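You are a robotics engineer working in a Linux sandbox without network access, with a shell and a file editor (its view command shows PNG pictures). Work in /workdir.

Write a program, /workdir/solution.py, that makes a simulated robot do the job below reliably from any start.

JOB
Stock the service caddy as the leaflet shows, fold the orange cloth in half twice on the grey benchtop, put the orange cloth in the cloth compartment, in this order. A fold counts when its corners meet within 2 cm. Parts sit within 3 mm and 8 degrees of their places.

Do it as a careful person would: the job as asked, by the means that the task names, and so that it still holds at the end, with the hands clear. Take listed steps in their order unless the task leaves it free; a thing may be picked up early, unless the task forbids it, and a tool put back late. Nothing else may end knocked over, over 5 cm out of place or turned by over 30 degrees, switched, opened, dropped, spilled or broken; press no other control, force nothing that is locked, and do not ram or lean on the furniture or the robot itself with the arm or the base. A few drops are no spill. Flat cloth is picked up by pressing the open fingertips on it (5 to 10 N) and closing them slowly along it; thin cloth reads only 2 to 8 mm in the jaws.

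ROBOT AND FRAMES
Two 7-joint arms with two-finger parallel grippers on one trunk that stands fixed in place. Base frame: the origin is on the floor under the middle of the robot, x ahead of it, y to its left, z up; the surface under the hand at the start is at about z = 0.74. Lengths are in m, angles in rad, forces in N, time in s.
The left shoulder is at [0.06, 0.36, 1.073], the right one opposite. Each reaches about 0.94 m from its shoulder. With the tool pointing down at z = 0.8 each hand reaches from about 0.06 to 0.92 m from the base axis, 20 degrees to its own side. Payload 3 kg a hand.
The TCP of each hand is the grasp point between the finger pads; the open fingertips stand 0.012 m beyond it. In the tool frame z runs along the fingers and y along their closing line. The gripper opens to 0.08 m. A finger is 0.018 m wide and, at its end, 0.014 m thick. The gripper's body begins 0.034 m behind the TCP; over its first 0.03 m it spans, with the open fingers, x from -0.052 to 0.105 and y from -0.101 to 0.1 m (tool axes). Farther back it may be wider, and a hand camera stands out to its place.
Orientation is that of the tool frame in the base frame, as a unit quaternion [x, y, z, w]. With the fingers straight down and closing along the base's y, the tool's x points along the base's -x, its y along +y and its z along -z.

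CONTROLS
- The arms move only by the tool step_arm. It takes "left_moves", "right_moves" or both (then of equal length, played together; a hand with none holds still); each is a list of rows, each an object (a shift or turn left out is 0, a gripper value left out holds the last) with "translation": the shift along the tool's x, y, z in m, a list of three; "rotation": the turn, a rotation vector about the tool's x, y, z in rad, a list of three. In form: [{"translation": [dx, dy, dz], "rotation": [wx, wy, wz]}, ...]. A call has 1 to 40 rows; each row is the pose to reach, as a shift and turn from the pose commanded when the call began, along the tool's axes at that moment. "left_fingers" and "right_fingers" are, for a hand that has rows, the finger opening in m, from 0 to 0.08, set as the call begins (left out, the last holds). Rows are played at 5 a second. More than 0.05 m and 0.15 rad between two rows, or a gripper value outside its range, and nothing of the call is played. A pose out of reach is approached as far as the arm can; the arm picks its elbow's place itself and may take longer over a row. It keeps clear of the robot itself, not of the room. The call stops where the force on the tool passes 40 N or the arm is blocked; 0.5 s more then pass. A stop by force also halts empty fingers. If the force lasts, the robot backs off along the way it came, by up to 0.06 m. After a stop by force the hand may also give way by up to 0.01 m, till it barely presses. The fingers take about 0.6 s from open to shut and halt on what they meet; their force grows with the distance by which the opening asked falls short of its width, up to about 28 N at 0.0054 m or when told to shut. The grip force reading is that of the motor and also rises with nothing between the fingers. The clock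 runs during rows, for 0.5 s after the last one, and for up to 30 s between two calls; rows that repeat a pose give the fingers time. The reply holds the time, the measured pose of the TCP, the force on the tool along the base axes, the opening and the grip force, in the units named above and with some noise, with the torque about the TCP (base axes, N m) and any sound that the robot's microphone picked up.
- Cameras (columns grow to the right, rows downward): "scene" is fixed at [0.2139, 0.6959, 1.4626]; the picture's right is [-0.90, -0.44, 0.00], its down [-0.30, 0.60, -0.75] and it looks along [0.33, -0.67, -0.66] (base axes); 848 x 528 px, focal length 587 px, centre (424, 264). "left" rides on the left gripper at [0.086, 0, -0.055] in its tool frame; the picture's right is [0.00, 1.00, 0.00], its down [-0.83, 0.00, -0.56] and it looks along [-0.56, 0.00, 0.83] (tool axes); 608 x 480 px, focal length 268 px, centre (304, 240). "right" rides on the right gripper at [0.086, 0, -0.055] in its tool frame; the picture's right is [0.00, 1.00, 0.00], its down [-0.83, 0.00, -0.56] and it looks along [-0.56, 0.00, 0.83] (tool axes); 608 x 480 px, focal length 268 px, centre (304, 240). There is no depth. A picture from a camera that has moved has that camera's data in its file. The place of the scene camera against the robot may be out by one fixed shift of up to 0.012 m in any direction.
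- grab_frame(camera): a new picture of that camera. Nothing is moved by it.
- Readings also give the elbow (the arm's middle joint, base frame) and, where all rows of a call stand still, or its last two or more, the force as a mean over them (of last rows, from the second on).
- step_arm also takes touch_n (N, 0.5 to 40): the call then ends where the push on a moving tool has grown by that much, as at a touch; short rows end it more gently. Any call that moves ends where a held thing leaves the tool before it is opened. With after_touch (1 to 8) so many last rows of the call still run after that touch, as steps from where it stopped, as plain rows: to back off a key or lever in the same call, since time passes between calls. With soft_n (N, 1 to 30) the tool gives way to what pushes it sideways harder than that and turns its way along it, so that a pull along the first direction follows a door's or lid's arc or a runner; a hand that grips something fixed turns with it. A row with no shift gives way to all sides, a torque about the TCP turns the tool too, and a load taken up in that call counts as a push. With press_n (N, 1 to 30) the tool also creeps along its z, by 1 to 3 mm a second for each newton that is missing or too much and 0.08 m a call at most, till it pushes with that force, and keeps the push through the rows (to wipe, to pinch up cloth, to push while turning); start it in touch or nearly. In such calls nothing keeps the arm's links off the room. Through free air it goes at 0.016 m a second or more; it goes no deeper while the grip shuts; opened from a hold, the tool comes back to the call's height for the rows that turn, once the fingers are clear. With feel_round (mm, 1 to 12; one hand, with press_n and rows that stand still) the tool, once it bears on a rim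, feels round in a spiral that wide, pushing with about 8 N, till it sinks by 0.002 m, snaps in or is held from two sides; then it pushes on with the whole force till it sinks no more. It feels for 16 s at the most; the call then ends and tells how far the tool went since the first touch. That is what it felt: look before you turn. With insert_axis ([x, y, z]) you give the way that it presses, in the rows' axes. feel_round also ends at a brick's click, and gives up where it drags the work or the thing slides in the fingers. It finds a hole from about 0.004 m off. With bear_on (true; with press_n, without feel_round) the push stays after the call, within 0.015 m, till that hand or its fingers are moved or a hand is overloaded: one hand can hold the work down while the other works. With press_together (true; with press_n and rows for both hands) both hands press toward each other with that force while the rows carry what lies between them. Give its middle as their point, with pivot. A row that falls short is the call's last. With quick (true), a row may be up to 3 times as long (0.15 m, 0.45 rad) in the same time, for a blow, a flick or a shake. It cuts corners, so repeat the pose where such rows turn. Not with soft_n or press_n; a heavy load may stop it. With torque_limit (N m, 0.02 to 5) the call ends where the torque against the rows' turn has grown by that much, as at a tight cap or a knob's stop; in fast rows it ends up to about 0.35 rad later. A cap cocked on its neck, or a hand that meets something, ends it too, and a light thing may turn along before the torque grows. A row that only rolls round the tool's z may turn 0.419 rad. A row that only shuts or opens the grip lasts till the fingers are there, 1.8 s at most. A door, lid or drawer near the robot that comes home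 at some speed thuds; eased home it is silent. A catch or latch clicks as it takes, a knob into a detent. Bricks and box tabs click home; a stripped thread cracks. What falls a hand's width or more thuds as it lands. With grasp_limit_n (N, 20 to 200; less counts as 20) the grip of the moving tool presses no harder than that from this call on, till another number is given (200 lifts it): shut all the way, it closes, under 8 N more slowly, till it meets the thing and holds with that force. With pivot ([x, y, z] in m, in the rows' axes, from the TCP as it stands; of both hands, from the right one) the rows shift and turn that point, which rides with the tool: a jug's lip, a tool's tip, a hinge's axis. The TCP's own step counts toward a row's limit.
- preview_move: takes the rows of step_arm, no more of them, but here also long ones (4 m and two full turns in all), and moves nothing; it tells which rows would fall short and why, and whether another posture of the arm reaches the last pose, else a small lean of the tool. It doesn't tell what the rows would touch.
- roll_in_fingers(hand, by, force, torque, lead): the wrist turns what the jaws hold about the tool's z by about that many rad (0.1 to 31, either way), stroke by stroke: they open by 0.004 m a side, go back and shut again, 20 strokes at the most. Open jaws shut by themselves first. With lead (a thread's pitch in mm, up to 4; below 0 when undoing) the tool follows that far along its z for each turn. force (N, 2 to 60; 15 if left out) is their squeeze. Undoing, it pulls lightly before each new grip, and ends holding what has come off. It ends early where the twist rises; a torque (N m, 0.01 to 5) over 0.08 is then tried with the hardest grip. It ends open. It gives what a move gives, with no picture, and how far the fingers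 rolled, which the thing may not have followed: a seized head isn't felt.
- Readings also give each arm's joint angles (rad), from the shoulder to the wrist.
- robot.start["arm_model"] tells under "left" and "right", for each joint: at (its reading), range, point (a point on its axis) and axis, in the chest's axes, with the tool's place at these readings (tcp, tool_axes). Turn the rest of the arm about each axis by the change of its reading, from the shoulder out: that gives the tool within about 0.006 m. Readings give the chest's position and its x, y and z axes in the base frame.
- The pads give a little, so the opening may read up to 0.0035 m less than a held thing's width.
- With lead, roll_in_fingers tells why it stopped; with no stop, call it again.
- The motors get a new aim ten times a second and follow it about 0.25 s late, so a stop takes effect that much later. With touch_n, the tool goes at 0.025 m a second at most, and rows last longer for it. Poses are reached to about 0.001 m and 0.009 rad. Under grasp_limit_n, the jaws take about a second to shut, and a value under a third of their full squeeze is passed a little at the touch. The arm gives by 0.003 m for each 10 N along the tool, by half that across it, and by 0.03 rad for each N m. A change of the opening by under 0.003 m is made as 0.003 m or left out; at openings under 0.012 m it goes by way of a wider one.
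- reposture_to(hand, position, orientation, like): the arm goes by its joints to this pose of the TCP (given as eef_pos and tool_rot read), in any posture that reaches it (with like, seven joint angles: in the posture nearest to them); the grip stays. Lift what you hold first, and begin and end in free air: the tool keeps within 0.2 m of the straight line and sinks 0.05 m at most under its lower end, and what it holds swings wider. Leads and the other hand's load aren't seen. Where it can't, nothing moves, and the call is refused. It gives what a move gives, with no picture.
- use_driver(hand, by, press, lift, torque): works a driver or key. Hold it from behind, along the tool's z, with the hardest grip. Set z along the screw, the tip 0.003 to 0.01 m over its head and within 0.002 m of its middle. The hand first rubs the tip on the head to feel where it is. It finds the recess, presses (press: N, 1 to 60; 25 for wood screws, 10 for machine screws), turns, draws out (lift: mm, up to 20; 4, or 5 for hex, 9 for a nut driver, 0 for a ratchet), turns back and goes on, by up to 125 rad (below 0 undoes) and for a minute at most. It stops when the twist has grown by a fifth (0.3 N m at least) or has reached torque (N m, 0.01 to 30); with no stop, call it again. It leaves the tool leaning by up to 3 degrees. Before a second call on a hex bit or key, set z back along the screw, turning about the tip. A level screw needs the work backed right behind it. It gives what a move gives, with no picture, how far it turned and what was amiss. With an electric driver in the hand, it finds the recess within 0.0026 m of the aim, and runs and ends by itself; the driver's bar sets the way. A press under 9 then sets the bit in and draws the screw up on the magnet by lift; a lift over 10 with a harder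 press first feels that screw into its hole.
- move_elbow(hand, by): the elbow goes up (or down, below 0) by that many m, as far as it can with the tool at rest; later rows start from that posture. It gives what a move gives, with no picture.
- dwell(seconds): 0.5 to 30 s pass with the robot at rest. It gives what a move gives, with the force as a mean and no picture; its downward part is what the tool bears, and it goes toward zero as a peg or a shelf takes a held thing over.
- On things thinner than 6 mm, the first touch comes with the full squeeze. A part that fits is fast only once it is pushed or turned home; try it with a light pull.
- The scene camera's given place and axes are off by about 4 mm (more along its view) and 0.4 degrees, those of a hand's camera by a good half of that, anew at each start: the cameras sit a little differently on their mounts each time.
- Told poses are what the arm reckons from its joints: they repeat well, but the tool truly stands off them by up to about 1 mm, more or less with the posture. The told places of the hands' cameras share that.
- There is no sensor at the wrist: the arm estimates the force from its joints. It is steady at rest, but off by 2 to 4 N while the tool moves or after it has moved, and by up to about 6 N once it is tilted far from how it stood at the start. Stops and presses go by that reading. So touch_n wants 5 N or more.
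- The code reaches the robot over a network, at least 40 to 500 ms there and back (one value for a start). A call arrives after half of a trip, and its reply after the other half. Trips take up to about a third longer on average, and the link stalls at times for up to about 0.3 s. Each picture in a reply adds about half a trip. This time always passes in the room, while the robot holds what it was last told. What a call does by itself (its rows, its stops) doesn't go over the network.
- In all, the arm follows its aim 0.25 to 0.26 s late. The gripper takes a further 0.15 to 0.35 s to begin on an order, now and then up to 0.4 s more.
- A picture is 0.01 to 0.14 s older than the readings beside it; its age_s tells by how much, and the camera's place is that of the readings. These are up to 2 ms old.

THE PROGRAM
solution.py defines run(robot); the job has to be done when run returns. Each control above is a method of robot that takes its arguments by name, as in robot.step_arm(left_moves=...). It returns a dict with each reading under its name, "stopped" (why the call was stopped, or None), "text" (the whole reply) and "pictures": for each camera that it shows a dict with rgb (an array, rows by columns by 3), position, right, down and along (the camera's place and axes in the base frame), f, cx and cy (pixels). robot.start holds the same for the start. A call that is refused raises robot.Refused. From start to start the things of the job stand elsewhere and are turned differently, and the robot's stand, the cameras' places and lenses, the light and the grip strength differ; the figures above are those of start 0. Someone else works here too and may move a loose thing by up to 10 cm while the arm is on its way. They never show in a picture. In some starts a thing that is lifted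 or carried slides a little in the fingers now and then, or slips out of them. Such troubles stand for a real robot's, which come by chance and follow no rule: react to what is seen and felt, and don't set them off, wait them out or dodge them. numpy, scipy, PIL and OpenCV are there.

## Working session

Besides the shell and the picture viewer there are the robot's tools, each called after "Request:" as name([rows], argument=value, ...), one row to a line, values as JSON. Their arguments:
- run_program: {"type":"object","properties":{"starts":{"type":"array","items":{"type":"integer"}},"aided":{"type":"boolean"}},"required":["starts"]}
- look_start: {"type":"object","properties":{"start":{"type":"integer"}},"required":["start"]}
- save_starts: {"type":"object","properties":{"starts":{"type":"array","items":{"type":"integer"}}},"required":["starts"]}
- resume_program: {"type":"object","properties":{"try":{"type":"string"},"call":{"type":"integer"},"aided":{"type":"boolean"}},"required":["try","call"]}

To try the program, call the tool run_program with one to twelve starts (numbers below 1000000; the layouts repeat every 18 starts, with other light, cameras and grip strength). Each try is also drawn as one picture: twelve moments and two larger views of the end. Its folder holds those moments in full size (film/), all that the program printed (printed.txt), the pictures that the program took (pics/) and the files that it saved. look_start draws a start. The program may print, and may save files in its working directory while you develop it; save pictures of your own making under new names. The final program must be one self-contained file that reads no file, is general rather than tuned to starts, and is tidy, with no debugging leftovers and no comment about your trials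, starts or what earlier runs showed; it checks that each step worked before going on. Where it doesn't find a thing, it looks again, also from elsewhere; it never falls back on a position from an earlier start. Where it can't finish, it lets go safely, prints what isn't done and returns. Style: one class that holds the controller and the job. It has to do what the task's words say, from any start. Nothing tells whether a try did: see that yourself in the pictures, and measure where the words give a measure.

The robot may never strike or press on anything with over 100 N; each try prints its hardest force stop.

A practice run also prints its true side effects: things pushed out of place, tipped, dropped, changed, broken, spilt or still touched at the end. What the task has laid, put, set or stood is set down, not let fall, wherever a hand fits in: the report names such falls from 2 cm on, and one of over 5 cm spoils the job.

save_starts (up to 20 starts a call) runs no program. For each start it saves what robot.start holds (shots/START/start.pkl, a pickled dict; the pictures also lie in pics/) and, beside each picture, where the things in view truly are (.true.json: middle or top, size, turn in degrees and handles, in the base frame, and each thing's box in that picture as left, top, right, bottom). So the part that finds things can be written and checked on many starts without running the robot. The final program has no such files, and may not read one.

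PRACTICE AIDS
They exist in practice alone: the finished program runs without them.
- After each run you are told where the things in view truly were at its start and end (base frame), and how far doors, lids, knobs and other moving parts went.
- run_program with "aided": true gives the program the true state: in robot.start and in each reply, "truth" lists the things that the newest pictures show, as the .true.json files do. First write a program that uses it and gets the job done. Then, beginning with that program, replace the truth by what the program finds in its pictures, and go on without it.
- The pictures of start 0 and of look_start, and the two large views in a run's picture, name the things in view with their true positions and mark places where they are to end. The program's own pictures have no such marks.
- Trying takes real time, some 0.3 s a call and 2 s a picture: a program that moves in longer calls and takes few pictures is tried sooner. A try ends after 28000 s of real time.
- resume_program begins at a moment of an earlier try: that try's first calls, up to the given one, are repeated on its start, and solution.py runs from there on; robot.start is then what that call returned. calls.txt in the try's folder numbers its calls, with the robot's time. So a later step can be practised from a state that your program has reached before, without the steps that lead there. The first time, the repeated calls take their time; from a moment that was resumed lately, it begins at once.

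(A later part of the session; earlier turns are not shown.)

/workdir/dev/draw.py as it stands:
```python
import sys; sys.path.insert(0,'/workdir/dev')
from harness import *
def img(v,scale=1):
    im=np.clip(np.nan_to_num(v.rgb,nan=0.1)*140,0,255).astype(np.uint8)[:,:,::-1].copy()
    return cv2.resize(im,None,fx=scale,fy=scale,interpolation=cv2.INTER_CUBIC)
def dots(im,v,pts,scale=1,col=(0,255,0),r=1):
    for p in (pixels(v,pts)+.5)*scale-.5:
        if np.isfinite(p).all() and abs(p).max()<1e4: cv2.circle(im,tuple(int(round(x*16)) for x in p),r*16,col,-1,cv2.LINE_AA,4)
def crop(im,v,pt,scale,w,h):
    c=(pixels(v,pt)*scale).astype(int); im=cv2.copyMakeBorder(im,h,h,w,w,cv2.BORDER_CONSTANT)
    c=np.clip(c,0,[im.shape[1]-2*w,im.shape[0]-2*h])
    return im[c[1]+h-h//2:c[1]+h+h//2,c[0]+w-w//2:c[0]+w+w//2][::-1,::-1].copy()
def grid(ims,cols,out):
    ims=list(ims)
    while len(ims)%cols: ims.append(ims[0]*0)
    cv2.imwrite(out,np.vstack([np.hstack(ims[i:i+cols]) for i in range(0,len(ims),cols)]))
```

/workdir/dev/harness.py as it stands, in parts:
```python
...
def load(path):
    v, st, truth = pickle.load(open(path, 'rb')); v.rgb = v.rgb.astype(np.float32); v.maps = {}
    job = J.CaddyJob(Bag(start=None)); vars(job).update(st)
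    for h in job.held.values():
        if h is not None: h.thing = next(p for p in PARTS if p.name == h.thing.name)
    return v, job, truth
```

```bash
cd /workdir; python dev/cs.py '030_*' | cut -c1-900; cat dev/x3.py | head -30; cat dev/pick.py
```

```text
0: t354 |192:.22 T w29 |204:.48 T w41 |216:.39 H w32 w31 |231:.26 T w30 |243:.35 H w30 w0 w36 |263:.21 T w55 |275:.36 T |287:.46 T |299:.37 H SHORT nopinch |305:.37 H STOP nopinch |311:.37 H SHORT nopinch |317:.37 H SHORT nopinch |323:.37 H STOP nopinch |329:.37 H SHORT nopinch |335:.37 H SHORT nopinch |341:.37 H STOP nopinch |347:.37 H STOP nopinch |353:.37 H STOP nopinch |359:.37 H SHORT nopinch |365:.37 H STOP nopinch |371:.37 H SHORT nopinch |377:.37 H SHORT nopinch |383:.37 H SHORT nopinch |389:.37 H SHORT nopinch |395:.37 H SHORT nopinch |401:.37 H STOP nopinch |407:.37 H SHORT
1: t425 |235:.24 T w43 |247:.42 T w28 |259:.37 H SHORT SHORT w0 SHORT SHORT w0 nopinch |273:.38 H SHORT SHORT w0 SHORT SHORT w0 nopinch |287:.38 H STOP w0 w35 |307:.75 W notc |324:.89 W notc |341:.84 W SHORT nopinch |347:.84 W |362:.9 W w28 notc |379:.86 H |394:.78 W |409:.55 W |426:.51 #F1 [[33,-16,1],[-18,9,13]] True a-23 |439:.26 #F2 [[-38,14,1],[-38,-73,2],[-25,-51,19]] d87/87 False T
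10: t260 |154:.21 T |166:.5 T |178:.33 T |190:.33 H STOP |205:.5 W w24! notc |223:.64 W |240:.48 #F1 [[-2,2,2],[1,6,1]] True w92 a-12 |253:.33 #F2 [[17,-146,1],[-8,1,4],[-16,11,13]] d160/161 False H w33 |269:.27 T w0 w77 |286:.35 T w68 |298:.38 H w29 |313:.36 H |328:.32 H w31 |343:.37 T w31 |355:.35 T w29 |367:.31 T w29 |379:.29 T w29
12: RuntimeError: the white cleaner bottle could not be stocked
13: t507 |239:.32 T w0 |256:.48 T w245! SHORT SHORT SHORT nohang |269:.25 T SHORT nohang |281:.17 T w32 |293:.49 H SHORT notrail |309:.3 T SHORT SHORT SHORT nohang |321:.22 T w34 |333:.36 H STOP |348:.48 W SHORT nopinch |354:.48 W SHORT nopinch |360:.48 W SHORT nopinch |366:.48 W SHORT nopinch |372:.48 W SHORT nopinch |378:.48 W SHORT nopinch |384:.48 W SHORT nopinch |390:.48 W SHORT nopinch
17: t371 |190:.31 T w0 |207:.46 H SHORT STOP w0! SHORT SHORT STOP w0! SHORT nopinch SHORT |223:.46 T |235:.39 T |247:.53 H |262:.57 H SHORT nopinch |268:.57 H w30 |283:.43 H |298:.6 W w30 notc |315:.87 H |330:.85 W w30 |345:.81 W w37 |360:.78 W SHORT nopinch |366:.78 W
2: t405 |213:.22 T w40 |225:.48 T w25! |238:.39 T |250:.4 T w45 |262:.41 T |274:.4 T w25! |287:.43 T w27 |299:.41 T w27! |312:.36 T w30 |324:.38 T w30 |336:.33 T |348:.32 T w27! |361:.4 T w123
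3: t380 |200:.16 T w30 |212:.29 H |227:.41 H |242:.7 W |257:.75 W |274:.49 #F1 [[-11,3,0],[-6,7,1]] True a-16 |287:.26 #F2 [[-10,2,1],[-25,6,20],[-13,-33,55]] d41/65 True w575! #STOWED False [[-2,-5,2],[-10,-22,20],[-4,-21,22]] d24/31 out -21 |305:.21 T w39 |317:.47 H |332:.41 T w32 |344:.36 H w39 w74 |359:.32 H |374:.35 W STOP w16!
4: t273 |164:.25 T w32 |176:.3 T |188:.41 T STOP SHORT nohang |200:.2 T w29 |212:.29 T w38 SHORT nohang |224:.17 T w40 |236:.19 T w48 SHORT nohang |248:.15 T w34 |260:.21 T w38 |272:.23 T SHORT nohang |284:.14 T w31 |296:.22 T w80 SHORT nohang |308:.17 T |320:.29 T w29 SHORT nohang |332:.21 T w46 |344:.26 T w28 SHORT nohang |356:.23 T |368:.29 T w42 SHORT
6: t301 |160:.22 T w35 |172:.42 H w41 |187:.7 W STOP nopinch |193:.7 W SHORT STOP w0 SHORT STOP w0! nopinch |208:.7 W notc |225:.86 W |242:.5 #F1 [[25,-7,9],[-5,2,1]] True a-17 |255:.27 #F2 [[4,-13,6],[25,-4,9],[10,0,18]] d25/27 True w598! #STOWED False [[-145,7,0],[-133,28,1],[-138,17,14]] d145/145 out 1 |273:.27 T |285:.6 H |300:.65 W w7 notc |322:.58 H w39 |337:.36 H w28 SLIP nohang |351:.25 T w41 |363:.44 T |375:.43 H
7: t295 |189:.23 T w35 |201:.3 T w23! |214:.32 H w27 |229:.22 T w31 |241:.28 W w39 w27 |256:.32 T w70 |268:.35 H |283:.3 H w27 |298:.36 H w105 w31 |313:.45 T w31 SHORT SHORT SHORT nohang |325:.25 T w43 |337:.31 T w47 |349:.19 T w117 |361:.27 T w133 |373:.21 T w31 |385:.24 T w31 |397:.32 H STOP w0
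8: t321 |184:.29 T w3 |201:.45 H |216:.64 H w78 |231:.71 H |246:.51 H |261:.45 H nohang |275:.2 T w90 |287:.38 T |299:.39 H w82 |314:.29 T STOP |326:.42 T |338:.4 T |350:.36 T w136! |363:.27 T w102 |375:.44 T w36
from x2 import *
def ordered(c): return np.roll(c,-np.argmax((c+np.roll(c,-1,0))[:,1]),0)  # far-left, near-left, near-right, far-right
def flip(job,hand='right',s=-1,share=.45,op=.04,h=.03,short=.045,roll=.35,rise=.1):
    ring=job.see_cloth(); c=ordered(oblong_of(ring,.1415,.283,.03))
    (f0,n0),(f1,n1)=((c[0],c[1]),(c[3],c[2]))[::s]
    a,b=f0+share*(n0-f0),f1+share*(n1-f1); u=unit(b-a)
    a=ring[np.argmin(np.linalg.norm(ring-a,axis=1))]
    pose=pose_at(job.over(a+(op/2-.005)*u),heading(f0-n0))
    job.pinch({hand:pose},op); job.log('# w',job.opening(hand))
    def arc(goal):
        t=(1-np.cos(np.linspace(0,math.pi,17)[1:]))/2
        return [{hand:shifted(pose+k*(goal-pose),UP*(2*rise-h)*math.sqrt(k*(1-k)))} for k in t]
    goal=pose_at(job.over(b-short*u,h),heading(f1-n1),0,s*roll)
    job.follow(arc(goal)[:9],.02); fpic(job,hand)
    cs=corners_of(job.outline([job.look(hand)])); f2,n2=[min((k.tip for k in cs),key=lambda t:math.dist(t,p)) for p in (f1,n1)]
    job.log('# target',f1,n1,'->',f2,n2,OC(job).tolist())
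    b=f2+share*(n2-f2); goal=pose_at(job.over(b-short*u,h),heading(f2-n2),0,s*roll); stops=arc(goal)
    job.follow(stops[9:]+stops[-1:],.02); fpic(job,hand); job.log('# held',OC(job).tolist())
    job.grip({hand:.07},4); fpic(job,hand); job.log('# open',OC(job).tolist())
    job.follow([{hand:backed(goal,.03)},{hand:shifted(backed(goal,.05),UP*.08)}],.02); fpic(job,hand)
    ring=job.see_cloth(); job.log('# END',OC(job).tolist(),spread_of(OC(job)),oblong_of(ring,.14,.14,.04))
    return ring
def close_up(job,ring,hand='right'):
    for yaw,pitch in ((0,-.3),(1.57,0.1)):
        job.follow([{hand:viewing(np.r_[ring.mean(0),job.table],.2,yaw,pitch)}]); fpic(job,hand)
def spic(job,p,r=70):
    s=job.robot.grab_frame(camera='scene')['pictures']['scene']; d=np.array(p)-s['position']
    u,v=[int(s['f']*(d@s[k])/(d@s['along'])+s[c]) for k,c in (('right','cx'),('down','cy'))]
    im=np.pad(s['rgb'],((200,200),(200,200),(0,0)))[200+v-r:200+v+r,200+u-r*5//4:200+u+r*5//4,::-1]
    cv2.imwrite(f'cloth/c{job.spy.n:04d}.jpg',cv2.resize(im,(500,400),interpolation=cv2.INTER_CUBIC))
"""pick.py cols width run:first-last ... : sheet of cloth pictures"""
import sys; sys.path.insert(0,'/workdir/dev')
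from draw import *
import glob
ims=[]; W=int(sys.argv[2])
for a in sys.argv[3:]:
    r,*o=a.split(':'); lo,hi=map(int,o[0].split('-')) if o and o[0] else (0,9999); tags=o[1] if len(o)>1 else None
    for d in sorted(glob.glob('/workdir/runs/'+r)):
        for p in sorted(glob.glob(d+'/cloth/*.png')+glob.glob(d+'/cloth/*.jpg'),key=lambda p:p[-8:-4]):
            t=p.split('/')[-1][0]; t='0' if t.isdigit() else t
            if lo<=int(p[-8:-4])<=hi and (t in tags if tags else p.endswith('png')):
                i=cv2.resize(cv2.imread(p),(W,W*3//4),interpolation=cv2.INTER_AREA)
                if p.endswith('jpg'): cv2.putText(i,d[-7:].split('t')[-1]+' '+p[-9:-4],(3,12),0,.4,(0,255,255),1)
                ims.append(i)
grid(ims,int(sys.argv[1]),'/tmp/a.png')
```

```bash
cd /workdir; cat src/e_parts.py
```

```text
    # ------------------------------------------------------------ finding the parts

    def in_sight(self, view, point):
        return leaflet_distance(self.leaflet, np.linspace(point, view.camera[:3, 3], 30)).min() > 0.004

    def colour_fit(self, thing, views, matrix, shifts=np.zeros((1, 3))):
        """The part's score over the views that have it in sight, for each shift of its place."""
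        middle = carry(matrix, telling(thing, matrix).points.mean(0))
        scores = [part_scores(thing, view, matrix, shifts) for view in views if self.in_sight(view, middle)]
        scores = np.reshape(scores, (-1, len(shifts)))
        return np.nansum(scores, 0) / (np.isfinite(scores).sum(0) + 0.1)

    def doubt(self, thing, spots):
        """What counts against finding the part at each spot: far from where it was, or seen empty."""
        def distance(point):
            return np.linalg.norm((spots - point)[..., :2], axis=-1)

        far = 0.5 * np.clip(distance(self.last_seen[thing.name]) - 0.1, 0, 0.5) if thing.name in self.last_seen else 0
        return far + sum(0.15 * (distance(point) < 0.035) for name, point in self.refuted if name == thing.name)

    def guesses(self, thing, views, spots, ways):
        """The few places among these spots and postures at which the part's colours fit best."""
        key = telling(thing, ways[0])
        coloured = [cv2.dilate(np.nan_to_num(likeness(view, key.colour)), np.ones((5, 5))) for view in views]
        found = []
        for posture in ways:
            middle = carry(posture, UP * (0.2 * key.bottom + 0.8 * key.top))
            hits = [np.nan_to_num(sample(image, pixels(view, spots + middle))) for view, image in zip(views, coloured)]
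            left = spots[np.max(hits, axis=0) > 0.5]
            while len(left):
                close = np.abs(left - left[0]).max(1) < 0.05
                group, left = left[close], left[~close]
                scores = self.colour_fit(thing, views, place(group.mean(0)) @ posture, group - group.mean(0))
                scores -= self.doubt(thing, group)
                found += [(scores[i], place(group[i]) @ posture) for i in np.argsort(-scores)[:40] if scores[i] > 0.1]
        return distinct(found, 5, 0.006)

    def locate(self, thing, views, spots, expected=None):
        """The place that suits the part's colours and edges best; None if none does.

        With an expected place the views are close ones. After a mishap the part may have fallen.
        """
        best, best_place, close = 1.0, None, expected is not None
        for fallen in (False, True)[:1 + self.mishap]:
            spread = (0.002, 0.002, 0.002 * fallen, 0, 0, 0 if thing.round and not fallen else 0.25)
            guesses = self.guesses(thing, views, spots, postures(thing, fallen, math.pi / (12 if close else 8)))
            if close and lies(expected) == fallen:
                guesses.append(expected if fallen else place(np.r_[expected[:2, 3], spots[0, 2]], heading(expected[:2, 0])))
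            for guess in guesses:
                matrix, share = refine(views, guess, lambda v, m: part_outline(thing, v, m), spread,
                                       (6, 4, 2.5, 1.5) if close else (2, 1.5))
                colours = self.colour_fit(thing, views, matrix)[0]
                merit = colours + share - 0.08 * fallen - (0 if close else self.doubt(thing, matrix[:3, 3]))
                if colours > (0.1 if close and share > 0.85 else 0.25) and merit > best:
                    best, best_place = merit, matrix
                if best > 1.7:
                    return best_place
        return best_place

    def bench_spots(self, pitch):
        half = np.r_[BENCH_SIZE, 0] / 2 + [0.004, 0.004, 0]
        spots = carry(self.bench, block(-half, half, pitch))
        return spots[np.minimum(caddy_distance(self.caddy, spots), leaflet_distance(self.leaflet, spots)) > 0.005]

    def on_support(self, spots):
        """The spots at the level of what bears a part there: the bench, the compartment's floor or the rims."""
        local = carry(np.linalg.inv(self.caddy), spots)
        inside = (np.abs(local[:, :2]) < np.array(CADDY_SIZE[:2]) / 2).all(1)
        level = np.where(local[:, 0] < COMPARTMENT_MIDDLE[0] + COMPARTMENT_SIZE / 2, CADDY_FLOOR, SOCKET_RIM)
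        return np.c_[spots[:, :2], self.table + inside * level]

    def edge_distance(self, points):
        """How far inside the free edges of the benchtop the points are."""
        local = carry(np.linalg.inv(self.bench), points)
        return np.minimum(local[..., 0] + BENCH_SIZE[0] / 2, BENCH_SIZE[1] / 2 - local[..., 1])

    def cloth_distance(self, points):
        return np.linalg.norm(points[:, None, :2] - self.heap[None, :, :2], axis=2).min(1, initial=1)

    def cloth_spots(self, views, z):
        """The spots over the bench at which every view that has them shows the cloth."""
        spots = self.bench_spots(0.006) + UP * z
        shown = np.stack([sample(likeness(view, "orange"), pixels(view, spots)) for view in views], 1)
        spots = spots[np.nan_to_num(mean_seen(shown, 0)) > 0.75]
        for matrix in self.places.values():
            spots = spots[np.linalg.norm((spots - matrix[:3, 3])[:, :2], axis=1) > 0.02]
        return spots

    def view_from(self, hand, poses):
        """A picture from the first of these poses that the hand can take up; None if there is none."""
        pose = next((p for p in poses if self.clearance(hand, [p], 0.08) > 0.015), None)
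        if pose is None:
            return None
        self.park(OTHER[hand])
        return self.look(hand) if self.travel(hand, pose, 0.08) else None

    def scan(self, thorough=False):
        """Look over the bench for the parts that are not stocked yet, and for the cloth."""
        stands = [("left", -0.2, 0.0), ("left", -0.15, 0.27), ("left", 0.02, 0.36)]
        if thorough:
            stands += [("left", 0.15, 0.36), ("right", -0.03, 0.05), ("right", -0.12, -0.2), ("right", 0.1, -0.28)]
        views = []
        for hand, *spot in stands:
            poses = [viewing(carry(self.bench, np.r_[spot, 0]), 0.36, 0, pitch) for pitch in (-0.2, 0, 0.2)]
            views += filter(None, [self.view_from(hand, poses)])
        spots = self.bench_spots(0.003)
        if thorough:
            rims = carry(self.caddy, block((0.04, -0.095, 0), (0.155, 0.095, 0), 0.003))
            spots, self.mishap = self.on_support(np.vstack([spots, rims])), True
        for thing in PARTS:
            if thing.name not in self.stocked:
                self.note(thing, self.locate(thing, views, spots))
        self.heap = self.cloth_spots(views, 0.015)

    def note(self, thing, matrix):
        self.places.pop(thing.name, None)
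        if matrix is not None:
            self.places[thing.name] = matrix
            self.last_seen.setdefault(thing.name, matrix[:3, 3])

    def measure(self, thing, view):
        """Bring the part's place up to date from a close view. False if it is not near there."""
        expected = self.places[thing.name]
        middle, = self.on_support(carry(expected, UP[None] * thing.height / 2))
        for span in (0.014, 0.11):
            matrix = self.locate(thing, [view], middle + block((-span, -span, 0), (span, span, 0), 0.002), expected)
            if matrix is not None:
                break
        else:
            self.refuted.append((thing.name, middle))
        if matrix is not None and matrix[:3, 2] @ expected[:3, 2] < -0.7 and not thing.bottle:
            matrix = end_for_end(thing, matrix)
        self.note(thing, matrix)
        return matrix is not None

    def inspect(self, thing):
        """Look at a fallen part from its sides till it is clear which end is its top."""
        lead = 0.0
        for turn, hand in itertools.product((1.57, -1.57, 0.8, -0.8, 2.4, -2.4), ("right", "left")):
            matrix = self.places[thing.name]
            poses = [viewing(carry(matrix, UP * thing.height / 2), distance, heading(matrix[:2, 2]) + turn, pitch)
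                     for distance in (0.17, 0.22) for pitch in (0.1, -0.2)]
            view = self.view_from(hand, [tool_pose(hand, tool_place(pose)) for pose in poses])
            if view is None:
                continue
            if not self.measure(thing, view) or not lies(self.places[thing.name]) or thing.bottle:
                return
            matrix = self.places[thing.name]
            lead += top_sign(thing, view, matrix) - top_sign(thing, view, end_for_end(thing, matrix))
            if lead < 0:
                self.places[thing.name], lead = end_for_end(thing, matrix), -lead
            if lead > 0.6:
                return

    # ------------------------------------------------------------ moving the parts

    def hover(self, thing, grasp):
        return backed(grasp, thing.height - thing.hold + FINGERTIP + 0.015 + 0.02 * (grasp[2] < self.table + 0.03))

    def hold_point(self, thing, matrix):
        point = carry(matrix, UP * thing.hold)
        return np.r_[point[:2], max(point[2], carry(matrix, thing.points)[:, 2].min() + 0.017, self.table + 0.017)]

    def grasps(self, thing, hand, matrix, onward, skews=((0, 0),)):
        """Ways to take a part. An onward one suits its socket, or stands it up. A skew is a yaw and a roll."""
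        point = self.hold_point(thing, matrix)
        natural = 0.6 * heading(point - SHOULDER[hand])
        pitches = (0,) if onward else (0, 0.2, 0.4, 0.6, -0.2, -0.4, -0.7, -1.0)
        if lies(matrix):
            yaws, pitches = heading(-matrix[:2, 2]) + np.arange(2 - onward) * math.pi, (RIGHTING,) if onward else pitches
        elif thing.round:
            yaws = natural + np.arange(24) * math.pi / 12
        else:
            yaws = heading(matrix[:2, 1]) + np.arange(0, 4, 1 + onward) * math.pi / 2
        found = []
        for yaw, pitch, skew in itertools.product(yaws, pitches, skews):
            width = np.ptp(carry(matrix, thing.body.points) @ tool_place(pose_at(point, yaw))[:3, 1])
            pose = tool_pose(hand, tool_place(pose_at(point, yaw + skew[0], pitch, skew[1])))
            slant = np.abs(skew).sum()
            for margin in (0.008, 0.004):
                opening = width + 2 * margin + 0.025 * slant
                gap = self.clearance(hand, [pose, self.hover(thing, pose)], opening, thing)
                tips = carry(tool_place(pose), np.vstack(fingers(opening, PAD)))
                cost = (0.25 * abs(pose[3] - natural) + 60 * max(0, 0.012 - self.cloth_distance(tips).min())
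                        + 100 * (0.008 - margin) + 3 * slant + 1.5 * (not onward))
                if not (onward and lies(matrix)):
                    cost += 2 * abs(pitch) + 150 * max(0, 0.014 - gap)
                if gap > (0.004 if onward else 0.001):
                    found.append(Bag(hand=hand, pose=pose, opening=opening, width=width, cost=cost, slant=slant,
                                     inserts=onward and not lies(matrix)))
                if gap > 0.012 or gap < -0.004:
                    break
        return found

    def onward_grasps(self, thing, matrix):
        return [grasp for hand in (HANDS if lies(matrix) else ["right"]) for grasp in self.grasps(thing, hand, matrix, True)]

    def choose_grasp(self, thing):
        matrix = self.places[thing.name]
        options = self.onward_grasps(thing, matrix)
        if all(grasp.cost > 1.5 for grasp in options):
            options += [grasp for hand in HANDS for grasp in self.grasps(thing, hand, matrix, False)]
        if not options:
            skews = lattice(*[np.linspace(-0.3, 0.3, 5)] * 2)
            options = [grasp for hand in HANDS for grasp in self.grasps(thing, hand, matrix, False, skews)]
        return min(options, key=lambda grasp: grasp.cost, default=None)

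    def approach(self, thing):
        """Hover over a part till a close look bears out its place. Returns the grasp, or None."""
        for _ in range(4):
            grasp, expected = self.choose_grasp(thing), self.places[thing.name]
            if grasp is None:
                return None
            self.park(OTHER[grasp.hand])
            if not (self.travel(grasp.hand, self.hover(thing, grasp.pose), grasp.opening)
                    and self.measure(thing, self.look(grasp.hand))):
                return None
            matrix = self.places[thing.name]
            if lies(matrix) and not lies(expected):
                return None
            axis = 2 if lies(matrix) else 0
            turn = wrap(heading(matrix[:2, axis]) - heading(expected[:2, axis]), 0, math.pi)
            turn *= lies(matrix) or not thing.round
            pose = pose_at(self.hold_point(thing, matrix), grasp.pose[3] + turn, *grasp.pose[4:])
            width = np.ptp(carry(matrix, thing.body.points) @ tool_place(pose)[:3, 1])
            if (np.linalg.norm((pose - grasp.pose)[:3]) < 0.008 and abs(turn) < 0.25
                    and abs(width - grasp.width) < 0.002 + 0.06 * grasp.slant
                    and self.clearance(grasp.hand, [pose], grasp.opening, thing) > 0.001):
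                grasp.pose = pose
                return grasp
        return None

    def pick(self, thing):
        """Take a part from the bench. Returns the grasp, or None if the part is not in the hand."""
        grasp = self.approach(thing)
        if grasp is None:
            return None
        hand, hover = grasp.hand, self.hover(thing, grasp.pose)
        self.move({hand: [hover, backed(hover, -0.01)]}, step=0.01)
        self.move({hand: [grasp.pose]}, step=0.005, touch_n=10)
        if self.near(hand, grasp.pose):
            self.grip({hand: 0})
            if abs(self.opening(hand) + 0.001 - grasp.width) < 0.003 + 0.03 * grasp.slant:
                in_hand = squared(thing, np.linalg.inv(self.tool(hand)) @ self.places.pop(thing.name))
                self.held[hand] = Bag(thing=thing, matrix=in_hand, width=self.opening(hand), opening=grasp.opening)
                self.draw_in(hand)
                return grasp
            self.grip({hand: grasp.opening})
        self.move({hand: [hover]}, step=0.02)
        return None

    def draw_in(self, hand):
        """Bring a part that was taken near an edge of the bench inward, so that it is not carried over the floor."""
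        held, start = self.held[hand], shifted(self.pose(hand), UP * 0.015)
        shifts = block((-0.02, -0.12, 0), (0.12, 0.02, 0), 0.02)
        gain = np.minimum(self.edge_distance(start[:3] + shifts), 0.13) - self.edge_distance(start[:3])
        merit = gain - 0.3 * np.linalg.norm(shifts, axis=1)
        for shift in shifts[[i for i in np.argsort(-merit) if merit[i] > 0.01]]:
            poses = np.linspace(start, shifted(start, shift), 9)
            if (self.clearance(hand, poses[2:], held.width, held.thing) > 0.008
                    and self.cloth_distance(poses[1:]).min() > min(0.03, self.cloth_distance(poses[:1])[0] - 0.002)):
                self.move({hand: [start, poses[-1]]}, step=0.02)
                return

    def still_held(self, hand):
        """Whether the hand still has its part, if only by the cap."""
        held = self.held[hand]
        if held is not None and self.opening(hand) < 0.004:
            self.last_seen[held.thing.name] = self.pose(hand)[:3]
            self.held[hand], self.mishap = None, True
        elif held is not None and self.opening(hand) < held.width - 0.005:
            slide = held.thing.body.top + FINGERTIP - np.linalg.inv(held.matrix)[2, 3]
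            held.matrix, held.width = held.matrix @ place(-UP * slide), self.opening(hand)
        return self.held[hand] is not None

    def measure_held(self, hand, view, askew=False):
        """Bring up to date how far the held part has slid down the fingers, or also askew."""
        held, tool = self.held[hand], self.tool(hand)
        thing, matrix = held.thing, tool @ held.matrix
        down = -UP @ tool[:3, :3]
        slides = np.arange(-0.004, 0.024, 0.0015)[:, None] * down
        if askew:
            slides = (slides + np.arange(-0.009, 0.01, 0.0015)[:, None, None] * np.cross(down, [0, 1, 0])).reshape(-1, 3)
        best, start = -np.inf, matrix
        for lean in np.arange(-3 * askew, 3 * askew + 1) / 10:
            leaning = tool @ place((0, 0, 0), (0, lean, 0)) @ held.matrix
            scores = np.nan_to_num(part_scores(thing, view, leaning, slides @ tool[:3, :3].T))
            scores -= 4 * np.linalg.norm(slides, axis=1) + 0.3 * abs(lean)
            if scores.max() > best:
                best, start = scores.max(), place(tool[:3, :3] @ slides[scores.argmax()]) @ leaning
        spread = (0.002, 0.0005, 0.003, 0, 0.05, 0.01) if askew else (0, 0.0005, 0.003, 0, 0, 0.01)
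        fits = [refine([view], guess, lambda v, m: part_outline(thing, v, m), spread, (6, 4, 2.5, 1.5), axes=tool)
                for guess in (matrix, start)]
        matrix, share = max(fits, key=lambda fit: fit[1])
        if share < 0.45 and not askew:
            return self.measure_held(hand, view, True)
        if share > 0.45:
            held.matrix = np.linalg.inv(tool) @ matrix
        return share

    def setting(self, hand, point, yaw, upright=True):
        """The tool pose with this yaw that has the held part standing, or lying, on the point."""
        held = self.held[hand]
        pitch = -math.atan2(held.matrix[0, 2], -held.matrix[2, 2])
        pose = pose_at((0, 0, 0), yaw, pitch if upright else pitch - math.copysign(math.pi / 2, pitch))
        matrix = tool_place(pose) @ held.matrix
        return shifted(pose, point - np.r_[matrix[:2, 3], carry(matrix, held.thing.points)[:, 2].min()])

    def let_go(self, hand, opening):
        """Open the fingers round a part that rests, and draw them off it."""
        held, pose = self.held[hand], self.pose(hand)
        self.places[held.thing.name] = self.tool(hand) @ held.matrix
        self.last_seen[held.thing.name] = pose[:3]
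        self.grip({hand: opening})
        self.held[hand] = None
        self.move({hand: [self.hover(held.thing, pose)]}, step=0.015)

    def free_spot(self, hand):
        """A spot, a yaw and whether upright: how to put the held part down so that it can be taken onward."""
        held = self.held[hand]
        spots = self.bench_spots(0.02)
        gaps = np.min([self.room(spots + UP * 0.03), leaflet_distance(self.leaflet, spots) - 0.03,
                       self.cloth_distance(spots), 0.7 * self.edge_distance(spots),
                       carry(np.linalg.inv(self.caddy), spots)[:, 1] - CADDY_SIZE[1] / 2], axis=0)
        stretch = np.max([np.linalg.norm((spots - SHOULDER[h])[:, :2], axis=1) for h in (hand, "right")], axis=0)
        merit = np.minimum(gaps, 0.075) - 0.05 * stretch - np.maximum(0, stretch - 0.72)
        spots = spots[[i for i in np.argsort(-merit) if gaps[i] > 0.03]]
        fallback = None
        for upright in (True, False):
            if not -1.25 < self.setting(hand, spots[0], 0, upright)[4] < 0.85:
                continue
            for spot, turn in itertools.product(spots[:150], sorted(np.arange(-10, 11) * 0.3, key=abs)):
                pose = self.setting(hand, spot, 0.6 * heading(spot - SHOULDER[hand]) + turn, upright)
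                poses = [pose, shifted(pose, UP * 0.1), self.hover(held.thing, pose)]
                if self.clearance(hand, poses, held.opening, held.thing) > (0.01 if upright else 0.003):
                    fallback = fallback or (spot, pose[3], upright)
                    if self.onward_grasps(held.thing, tool_place(pose) @ held.matrix):
                        return spot, pose[3], upright
        return fallback

    def set_aside(self, hand):
        """Put the held part down on a free spot of the bench."""
        where = self.free_spot(hand)
        if where is None or not self.travel(hand, shifted(self.setting(hand, *where), UP * 0.03)) and self.still_held(hand):
            raise RuntimeError(f"no place can be reached for the {self.held[hand].thing.name}")
        if self.still_held(hand):
            self.measure_held(hand, self.look(hand))
            pose = self.setting(hand, *where)
            self.move({hand: [shifted(pose, UP * 0.008)]}, step=0.015)
            self.move({hand: [shifted(pose, UP * -0.001)]}, step=0.003, touch_n=6)
        if self.still_held(hand):
            self.let_go(hand, self.held[hand].opening)

    def socket(self, thing, caddy):
        return caddy @ place(np.r_[thing.socket, CADDY_FLOOR])

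    def socket_yaw(self, thing):
        """The yaw of the right hand that has the most room at the part's socket."""
        held, goal = self.held["right"], self.socket(thing, self.caddy)
        if thing.round:
            yaws = np.arange(-3, 9) * math.pi / 8
        else:
            skew = heading((tool_place(pose_at((0, 0, 0))) @ held.matrix)[:2, 0])
            yaws = wrap(heading(goal[:2, 0]) - skew, math.pi / 2, math.pi) + np.array([0, -math.pi])

        def merit(yaw):
            pose = self.setting("right", goal[:3, 3], yaw)
            gap = self.clearance("right", [pose, shifted(pose, UP * 0.025)], held.width + 0.009)
            return min(gap, 0.009) - 0.001 * abs(yaw - math.pi / 2)

        return max(yaws, key=merit)

    def find_sockets(self, view, hidden=()):
        """The caddy's place as this view shows it. A caddy that has been moved is noted anew."""
        bodies = [carry(self.places[p.name], p.points) for p in PARTS if p.name in self.stocked]
        seen, share = refine([without(view, bodies + list(hidden))], self.caddy, socket_outline,
                             (0.001, 0.001, 0.0003, 0, 0, 0.002), (5, 3, 1.5), True)
        if share < 0.55:
            found, found_share = self.find_caddy(without(view, hidden), self.caddy, 0.11, 0.3)
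            seen = place(np.r_[found[:2, 3], self.table], heading(found[:2, 0])) if found_share > 0.55 else self.caddy
        if np.abs(seen - self.caddy).max() > 0.004:
            self.caddy = seen
            self.places.update({p.name: self.socket(p, seen) for p in PARTS if p.name in self.stocked})
        return seen

    def insert(self, thing):
        """Put the part that the right hand holds into its socket. True if it was let go there."""
        hand, depth = "right", SOCKET_RIM - CADDY_FLOOR
        tries = 0
        for _ in range(6):
            yaw = self.socket_yaw(thing)
            above = shifted(self.setting(hand, self.socket(thing, self.caddy)[:3, 3], yaw), UP * (depth + 0.03))
            if self.near(hand, above, 0.03):
                self.move({hand: [above]}, step=0.015)
            else:
                self.travel(hand, above)
            if not self.still_held(hand) or tries == 2:
                break
            view = self.look(hand)
            self.measure_held(hand, view, askew=tries > 0)
            caddy = self.find_sockets(view, [carry(self.tool(hand) @ self.held[hand].matrix, thing.points)])
            home = self.setting(hand, self.socket(thing, caddy)[:3, 3], self.socket_yaw(thing))
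            if not self.near(hand, shifted(home, UP * (depth + 0.03)), 0.03):
                continue
            tries += 1
            self.move({hand: [shifted(home, UP * (depth + 0.005))] * 2}, step=0.015)
            self.move({hand: [shifted(home, UP * -0.001)]}, step=0.004, touch_n=9)
            if not self.still_held(hand):
                break
            if self.pose(hand)[2] < home[2] + 0.008:
                self.let_go(hand, self.held[hand].width + 0.009)
                return True
            self.move({hand: [shifted(self.pose(hand), UP * 0.015)]}, step=0.01)
        if self.still_held(hand):
            self.set_aside(hand)
        return False

    def seated(self, thing, view):
        """Whether the view shows the part home in its socket; it then counts as stocked."""
        def outline(v, matrix):
            points, directions = part_outline(thing, v, matrix)
            return points[points[:, 2] > SOCKET_RIM], directions[points[:, 2] > SOCKET_RIM]

        goal = self.socket(thing, self.find_sockets(view, [carry(self.socket(thing, self.caddy), thing.points)]))
        (matrix, share), (_, on_rim) = [refine([view], place(UP * z) @ goal, outline, (0.001, 0.001, 0.001, 0, 0, 0), (4, 2, 1.5))
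                                        for z in (0, SOCKET_RIM - CADDY_FLOOR)]
        coloured = thing.key.colour == "black" or part_scores(thing, view, matrix, np.zeros((1, 3)))[0] > 0.15
        if coloured and share > max(0.45, on_rim) and np.linalg.norm(matrix[:3, 3] - goal[:3, 3]) < 0.004:
            self.places[thing.name] = self.socket(thing, self.caddy)
            self.stocked.add(thing.name)
        return thing.name in self.stocked

    def search(self, thing, setbacks):
        """Look for a part, the harder the more often it has been missed: in its socket and under the cloth too."""
        if thing.name in self.last_seen and setbacks == 1 and self.check_socket(thing):
            return
        if setbacks >= 2 and setbacks % 2 == 0:
            any(self.shift_cloth() for _ in range(3))
        self.scan(thorough=setbacks % 2 == 1)

    def check_socket(self, thing):
        """Whether a look from above shows the part in its socket."""
        goal = self.socket(thing, self.caddy)
        view = self.view_from("right", [viewing(goal[:3, 3] + UP * 0.03, distance, 1.2, 0.1) for distance in (0.17, 0.2, 0.25)])
        return view is not None and self.seated(thing, view)

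    def stock(self, thing):
        setbacks = 0
        for _ in range(14):
            if thing.name not in self.places:
                self.search(thing, setbacks)
                setbacks += 1
            if thing.name in self.places and lies(self.places[thing.name]):
                self.inspect(thing)
            if thing.name in self.places and thing.name not in self.stocked:
                grasp = self.pick(thing)
                if grasp is None:
                    self.note(thing, None)
                    self.mishap = True
                elif not grasp.inserts:
                    self.set_aside(grasp.hand)
                elif self.insert(thing):
                    self.seated(thing, self.look("right"))
            if thing.name in self.stocked:
                return
            if setbacks > 7:
                break
        raise RuntimeError(f"the {thing.name} could not be stocked")
```

```bash
cd /workdir; python dev/pick.py 6 300 030_start2:213-290 030_start10:154-240 030_start3:200-275 030_start17:190-300; ls runs/030_start2/cloth | head -30
```

```text
0213.pkl
0213.png
0225.pkl
0225.png
0238.pkl
0238.png
0250.pkl
0250.png
0262.pkl
0262.png
0274.pkl
0274.png
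0287.pkl
0287.png
0299.pkl
0299.png
0312.pkl
0312.png
0324.pkl
0324.png
0336.pkl
0336.png
0348.pkl
0348.png
0361.pkl
0361.png
```

View /tmp/a.png

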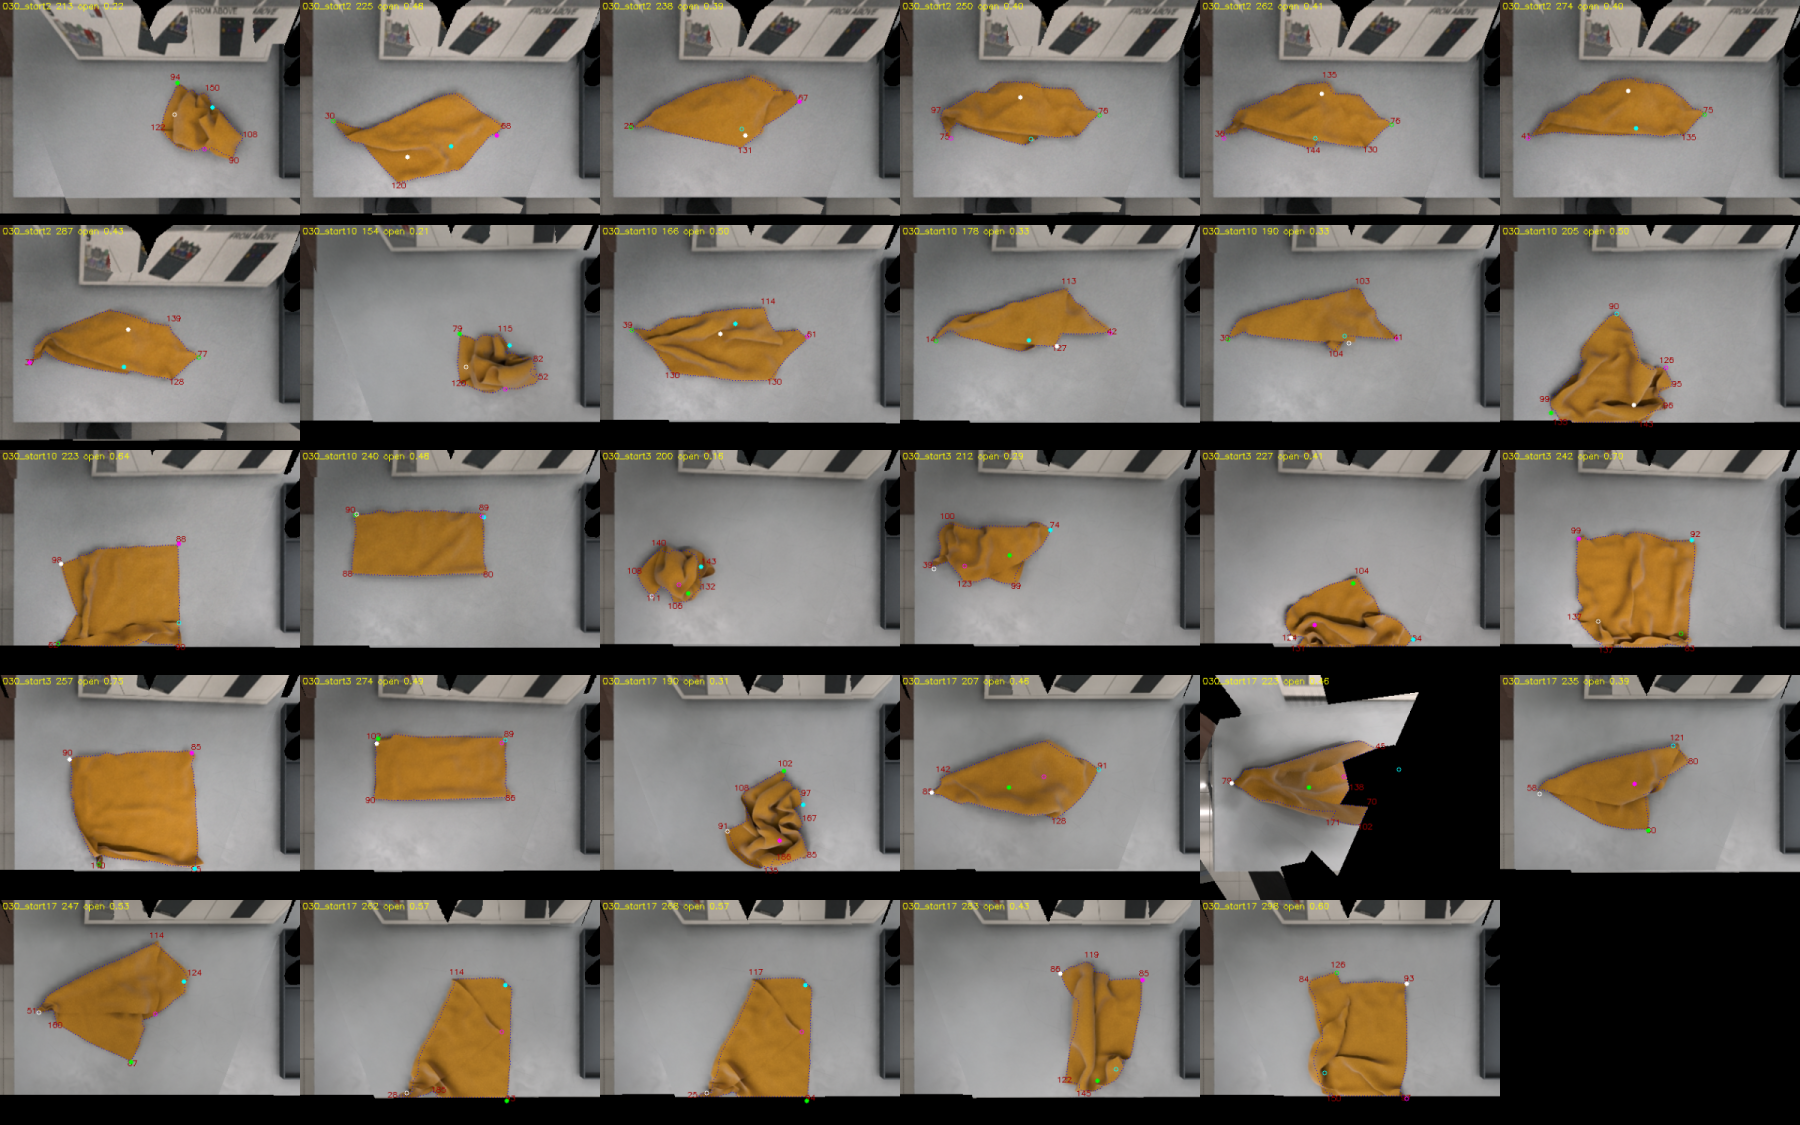

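```bash
cd /workdir; awk '$1>=348 && $1<=351' runs/030_start13/log.txt | cut -c1-330; echo; awk '$1>=341 && $1<=344' runs/030_start1/log.txt | cut -c1-330; echo;  awk '$1>=187 && $1<=190' runs/030_start6/log.txt | cut -c1-330; echo; awk '$1>=360 && $1<=363' runs/030_start17/log.txt | cut -c1-330; grep -h '"name": "orange cloth"' -r runs/030_start3/*.json 2>/dev/null | head -1 | cut -c1-600; ls runs/030_start3
```

```text
 348  812.2 see_cloth -> arr(432, 2)  
 348  812.2 TRUE [[0.404, -0.071, 0.756], [0.495, 0.1, 0.753], [0.613, 0.102, 0.741], [0.65, -0.052, 0.746]] 0.48 0.786
 348  812.2 PLAN {holds=(([0.4193, -0.0538], -0.0134), ([0.6382, -0.0396], 3.2619)) whole=True merit=1.1576 hands=(right, left)}
 349  816.7   . 10r l[0.6377, -0.0205, 0.8131] w0.04 F[1.3, -0.7, -1.1] r[0.4198, -0.0535, 0.7829] w0.0398 F[-0.6, 2.4, -0.7] {'right_fingers': 0.04, 'left_fingers': 0.04}  ['left hand out of reach, approa:row 10 (row 10: joint 1, 2 at its end (1 is at the shoulder); short by 0.037 m and 0.052 r']
 350  818.5   . 4r l[0.638, -0.0201, 0.8136] w0.04 F[1.5, -0.8, -0.7] r[0.4197, -0.0534, 0.7832] w0.0398 F[-0.9, 2.3, -0.1] {'right_fingers': 0.04, 'left_fingers': 0.04}  
 351  820.5   . 5r l[0.6374, 0.0603, 0.9124] w0.04 F[2.0, -0.7, 0.6] r[0.4181, -0.1333, 0.912] w0.0398 F[-3.6, 1.6, 0.4]   
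 351  820.5 release (right, left) -> None OC [[0.404, -0.071, 0.756], [0.495, 0.1, 0.753], [0.613, 0.102, 0.741], [0.65, -0.052, 0.746]] 
 351  820.5 pinch {right:[0.4193, -0.0538, 0.752, 0.3793, 0.2, 0.0], left:[0.6382, -0.0396, 0.752, 0.1203, -0.2, 0.0]} -> False OC [[0.404, -0.071, 0.756], [0.495, 0.1, 0.753], [0.613, 0.102, 0.741], [0.65, -0.052, 0.746]] 
 351  820.5 fold_once arr(432, 2) -> False  

 341  677.8 see_cloth -> arr(547, 2)  
 341  677.8 TRUE [[0.683, -0.154, 0.741], [0.41, -0.133, 0.77], [0.431, 0.141, 0.749], [0.649, 0.072, 0.74]] 0.84 0.771
 341  677.8 PLAN {holds=(([0.4307, -0.1165], -0.6703), ([0.6671, -0.1374], 3.0579)) whole=True merit=2.2747 hands=(left, right)}
 342  681.6   . 13r l[0.4536, -0.0063, 0.926] w0.04 F[0.3, 1.7, 1.4] r[0.6617, -0.2052, 0.9245] w0.0398 F[0.2, -0.8, 0.0] {'left_fingers': 0.04, 'right_fingers': 0.04}  ['left hand out of reach, approa:row 8 (row 8: the arm would meet the other arm; short by 0.004 m and 0.017 rad)']
 343  683.0   . 4r l[0.4536, -0.0062, 0.9261] w0.04 F[-0.3, 2.7, -0.2] r[0.6618, -0.2054, 0.9249] w0.0398 F[-0.2, -1.1, 0.1] {'left_fingers': 0.04, 'right_fingers': 0.04}  
 344  684.6   . 5r l[0.4525, 0.074, 0.9126] w0.04 F[0.1, -0.5, 1.0] r[0.6613, -0.2856, 0.9124] w0.0398 F[-1.0, -0.4, 1.2]   
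 344  684.6 release (left, right) -> None OC [[0.683, -0.154, 0.741], [0.41, -0.133, 0.77], [0.431, 0.141, 0.749], [0.649, 0.072, 0.74]] 
 344  684.6 pinch {left:[0.4307, -0.1165, 0.7525, -0.6703, 0.2, 0.0], right:[0.6671, -0.1374, 0.7525, -0.0837, -0.2, -0.0]} -> False OC [[0.683, -0.154, 0.741], [0.41, -0.133, 0.77], [0.431, 0.141, 0.749], [0.649, 0.072, 0.74]] 
 344  684.6 fold_once arr(547, 2) -> False  

 187  393.2 see_cloth -> arr(473, 2)  
 187  393.2 TRUE [[0.32, -0.059, 0.727], [0.396, 0.072, 0.741], [0.585, 0.153, 0.741], [0.597, -0.084, 0.741]] 0.7 0.773
 187  393.2 PLAN {holds=(([0.5848, -0.0682], 1.4747), ([0.6031, 0.1521], -1.7927)) whole=True merit=1.5370 hands=(right, left)}
 188  401.8   . 18r l[0.6026, 0.1704, 0.81] w0.04 F[0.2, -1.2, 0.4] r[0.5864, -0.0878, 0.8099] w0.04 F[0.4, -0.1, 0.4] {'right_fingers': 0.04, 'left_fingers': 0.04} STOP the arm was blocked (arm near the other arm) 
 189  403.4   . 4r l[0.6027, 0.1703, 0.8126] w0.04 F[-0.6, -1.6, 0.1] r[0.5863, -0.0862, 0.8124] w0.04 F[-0.5, 1.7, 0.6] {'right_fingers': 0.04, 'left_fingers': 0.04}  
 190  405.3   . 5r l[0.6024, 0.2504, 0.9121] w0.04 F[-1.8, -2.2, 0.9] r[0.586, -0.1666, 0.9124] w0.04 F[1.1, 2.7, -0.1]   
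 190  405.3 release (right, left) -> None OC [[0.32, -0.059, 0.727], [0.396, 0.072, 0.741], [0.585, 0.153, 0.741], [0.597, -0.084, 0.741]] 
 190  405.3 pinch {right:[0.5848, -0.0682, 0.7521, 1.4747, -0.0, 0.0], left:[0.6031, 0.1521, 0.7521, -1.7927, -0.0, 0.0]} -> False OC [[0.32, -0.059, 0.727], [0.396, 0.072, 0.741], [0.585, 0.153, 0.741], [0.597, -0.084, 0.741]] 
 190  405.3 fold_once arr(473, 2) -> False  

 360  853.1 see_cloth -> arr(510, 2)  
 360  853.1 TRUE [[0.441, 0.116, 0.752], [0.403, -0.103, 0.742], [0.644, -0.143, 0.741], [0.607, 0.106, 0.741]] 0.78 0.768
 360  853.1 PLAN {holds=(([0.4187, -0.1123], -0.0542), ([0.6306, -0.1254], 3.1223)) whole=True merit=1.8903 hands=(left, right)}
 361  858.8   . 13r l[0.4385, -0.0088, 0.9229] w0.0403 F[0.2, 0.2, -0.8] r[0.6302, -0.2051, 0.9114] w0.04 F[1.0, 1.3, -0.4] {'left_fingers': 0.04, 'right_fingers': 0.04}  ['left hand out of reach, approa:row 9 (row 9: the arm would meet the other arm; short by 0.032 m and 0.017 rad)']
 362  860.4   . 4r l[0.4385, -0.0087, 0.9229] w0.0403 F[0.1, 0.1, -0.8] r[0.6303, -0.2051, 0.9115] w0.04 F[1.0, 1.4, -0.5] {'left_fingers': 0.04, 'right_fingers': 0.04}  
 363  862.3   . 5r l[0.4389, 0.0715, 0.9112] w0.0403 F[-3.4, 0.9, 0.5] r[0.6305, -0.2853, 0.9122] w0.04 F[0.2, 1.4, 0.7]   
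 363  862.3 release (left, right) -> None OC [[0.441, 0.116, 0.752], [0.403, -0.103, 0.742], [0.644, -0.143, 0.741], [0.607, 0.106, 0.741]] 
 363  862.3 pinch {left:[0.4187, -0.1123, 0.7522, -0.0542, 0.4, 0.0], right:[0.6306, -0.1254, 0.7522, -0.0193, -0.2, -0.0]} -> False OC [[0.441, 0.116, 0.752], [0.403, -0.103, 0.742], [0.644, -0.143, 0.741], [0.607, 0.106, 0.741]] 
 363  862.3 fold_once arr(510, 2) -> False  
calls.txt
cloth
film
film.png
log.txt
pics
printed.txt
solution.py
views
```

```bash
cd /workdir; python - <<'E'
import pickle,glob
r,T=pickle.load(open(sorted(glob.glob('runs/030_start3/cloth/*.pkl'))[5],'rb')); print(T)
E
grep -h '^  *[0-9]* .*SHORT\|out of reach' runs/030_start13/log.txt | sed -n 8,9p | cut -c1-500
```

```text
{'name': 'orange cloth', 'centre': [0.429, 0.027, 0.746], 'corners': [[0.322, 0.112, 0.76], [0.31, -0.112, 0.741], [0.568, -0.106, 0.741], [0.553, 0.168, 0.741]], 'top_z': 0.777, 'own_corners': [[0.319, 0.102, 0.773], [0.31, -0.112, 0.741], [0.568, -0.106, 0.741], [0.553, 0.168, 0.741]], 'lies_open': 0.75}
 318  729.4   . 8r l[0.5684, -0.0612, 1.099] w0.04 F[0.2, -1.4, -0.1]   ['left hand out of reach, approa:row 1 (row 1: joint 1 at its end (1 is at the shoulder); short by 0.01 m and 0.0 rad)']
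 349  816.7   . 10r l[0.6377, -0.0205, 0.8131] w0.04 F[1.3, -0.7, -1.1] r[0.4198, -0.0535, 0.7829] w0.0398 F[-0.6, 2.4, -0.7] {'right_fingers': 0.04, 'left_fingers': 0.04}  ['left hand out of reach, approa:row 10 (row 10: joint 1, 2 at its end (1 is at the shoulder); short by 0.037 m and 0.052 r']
```

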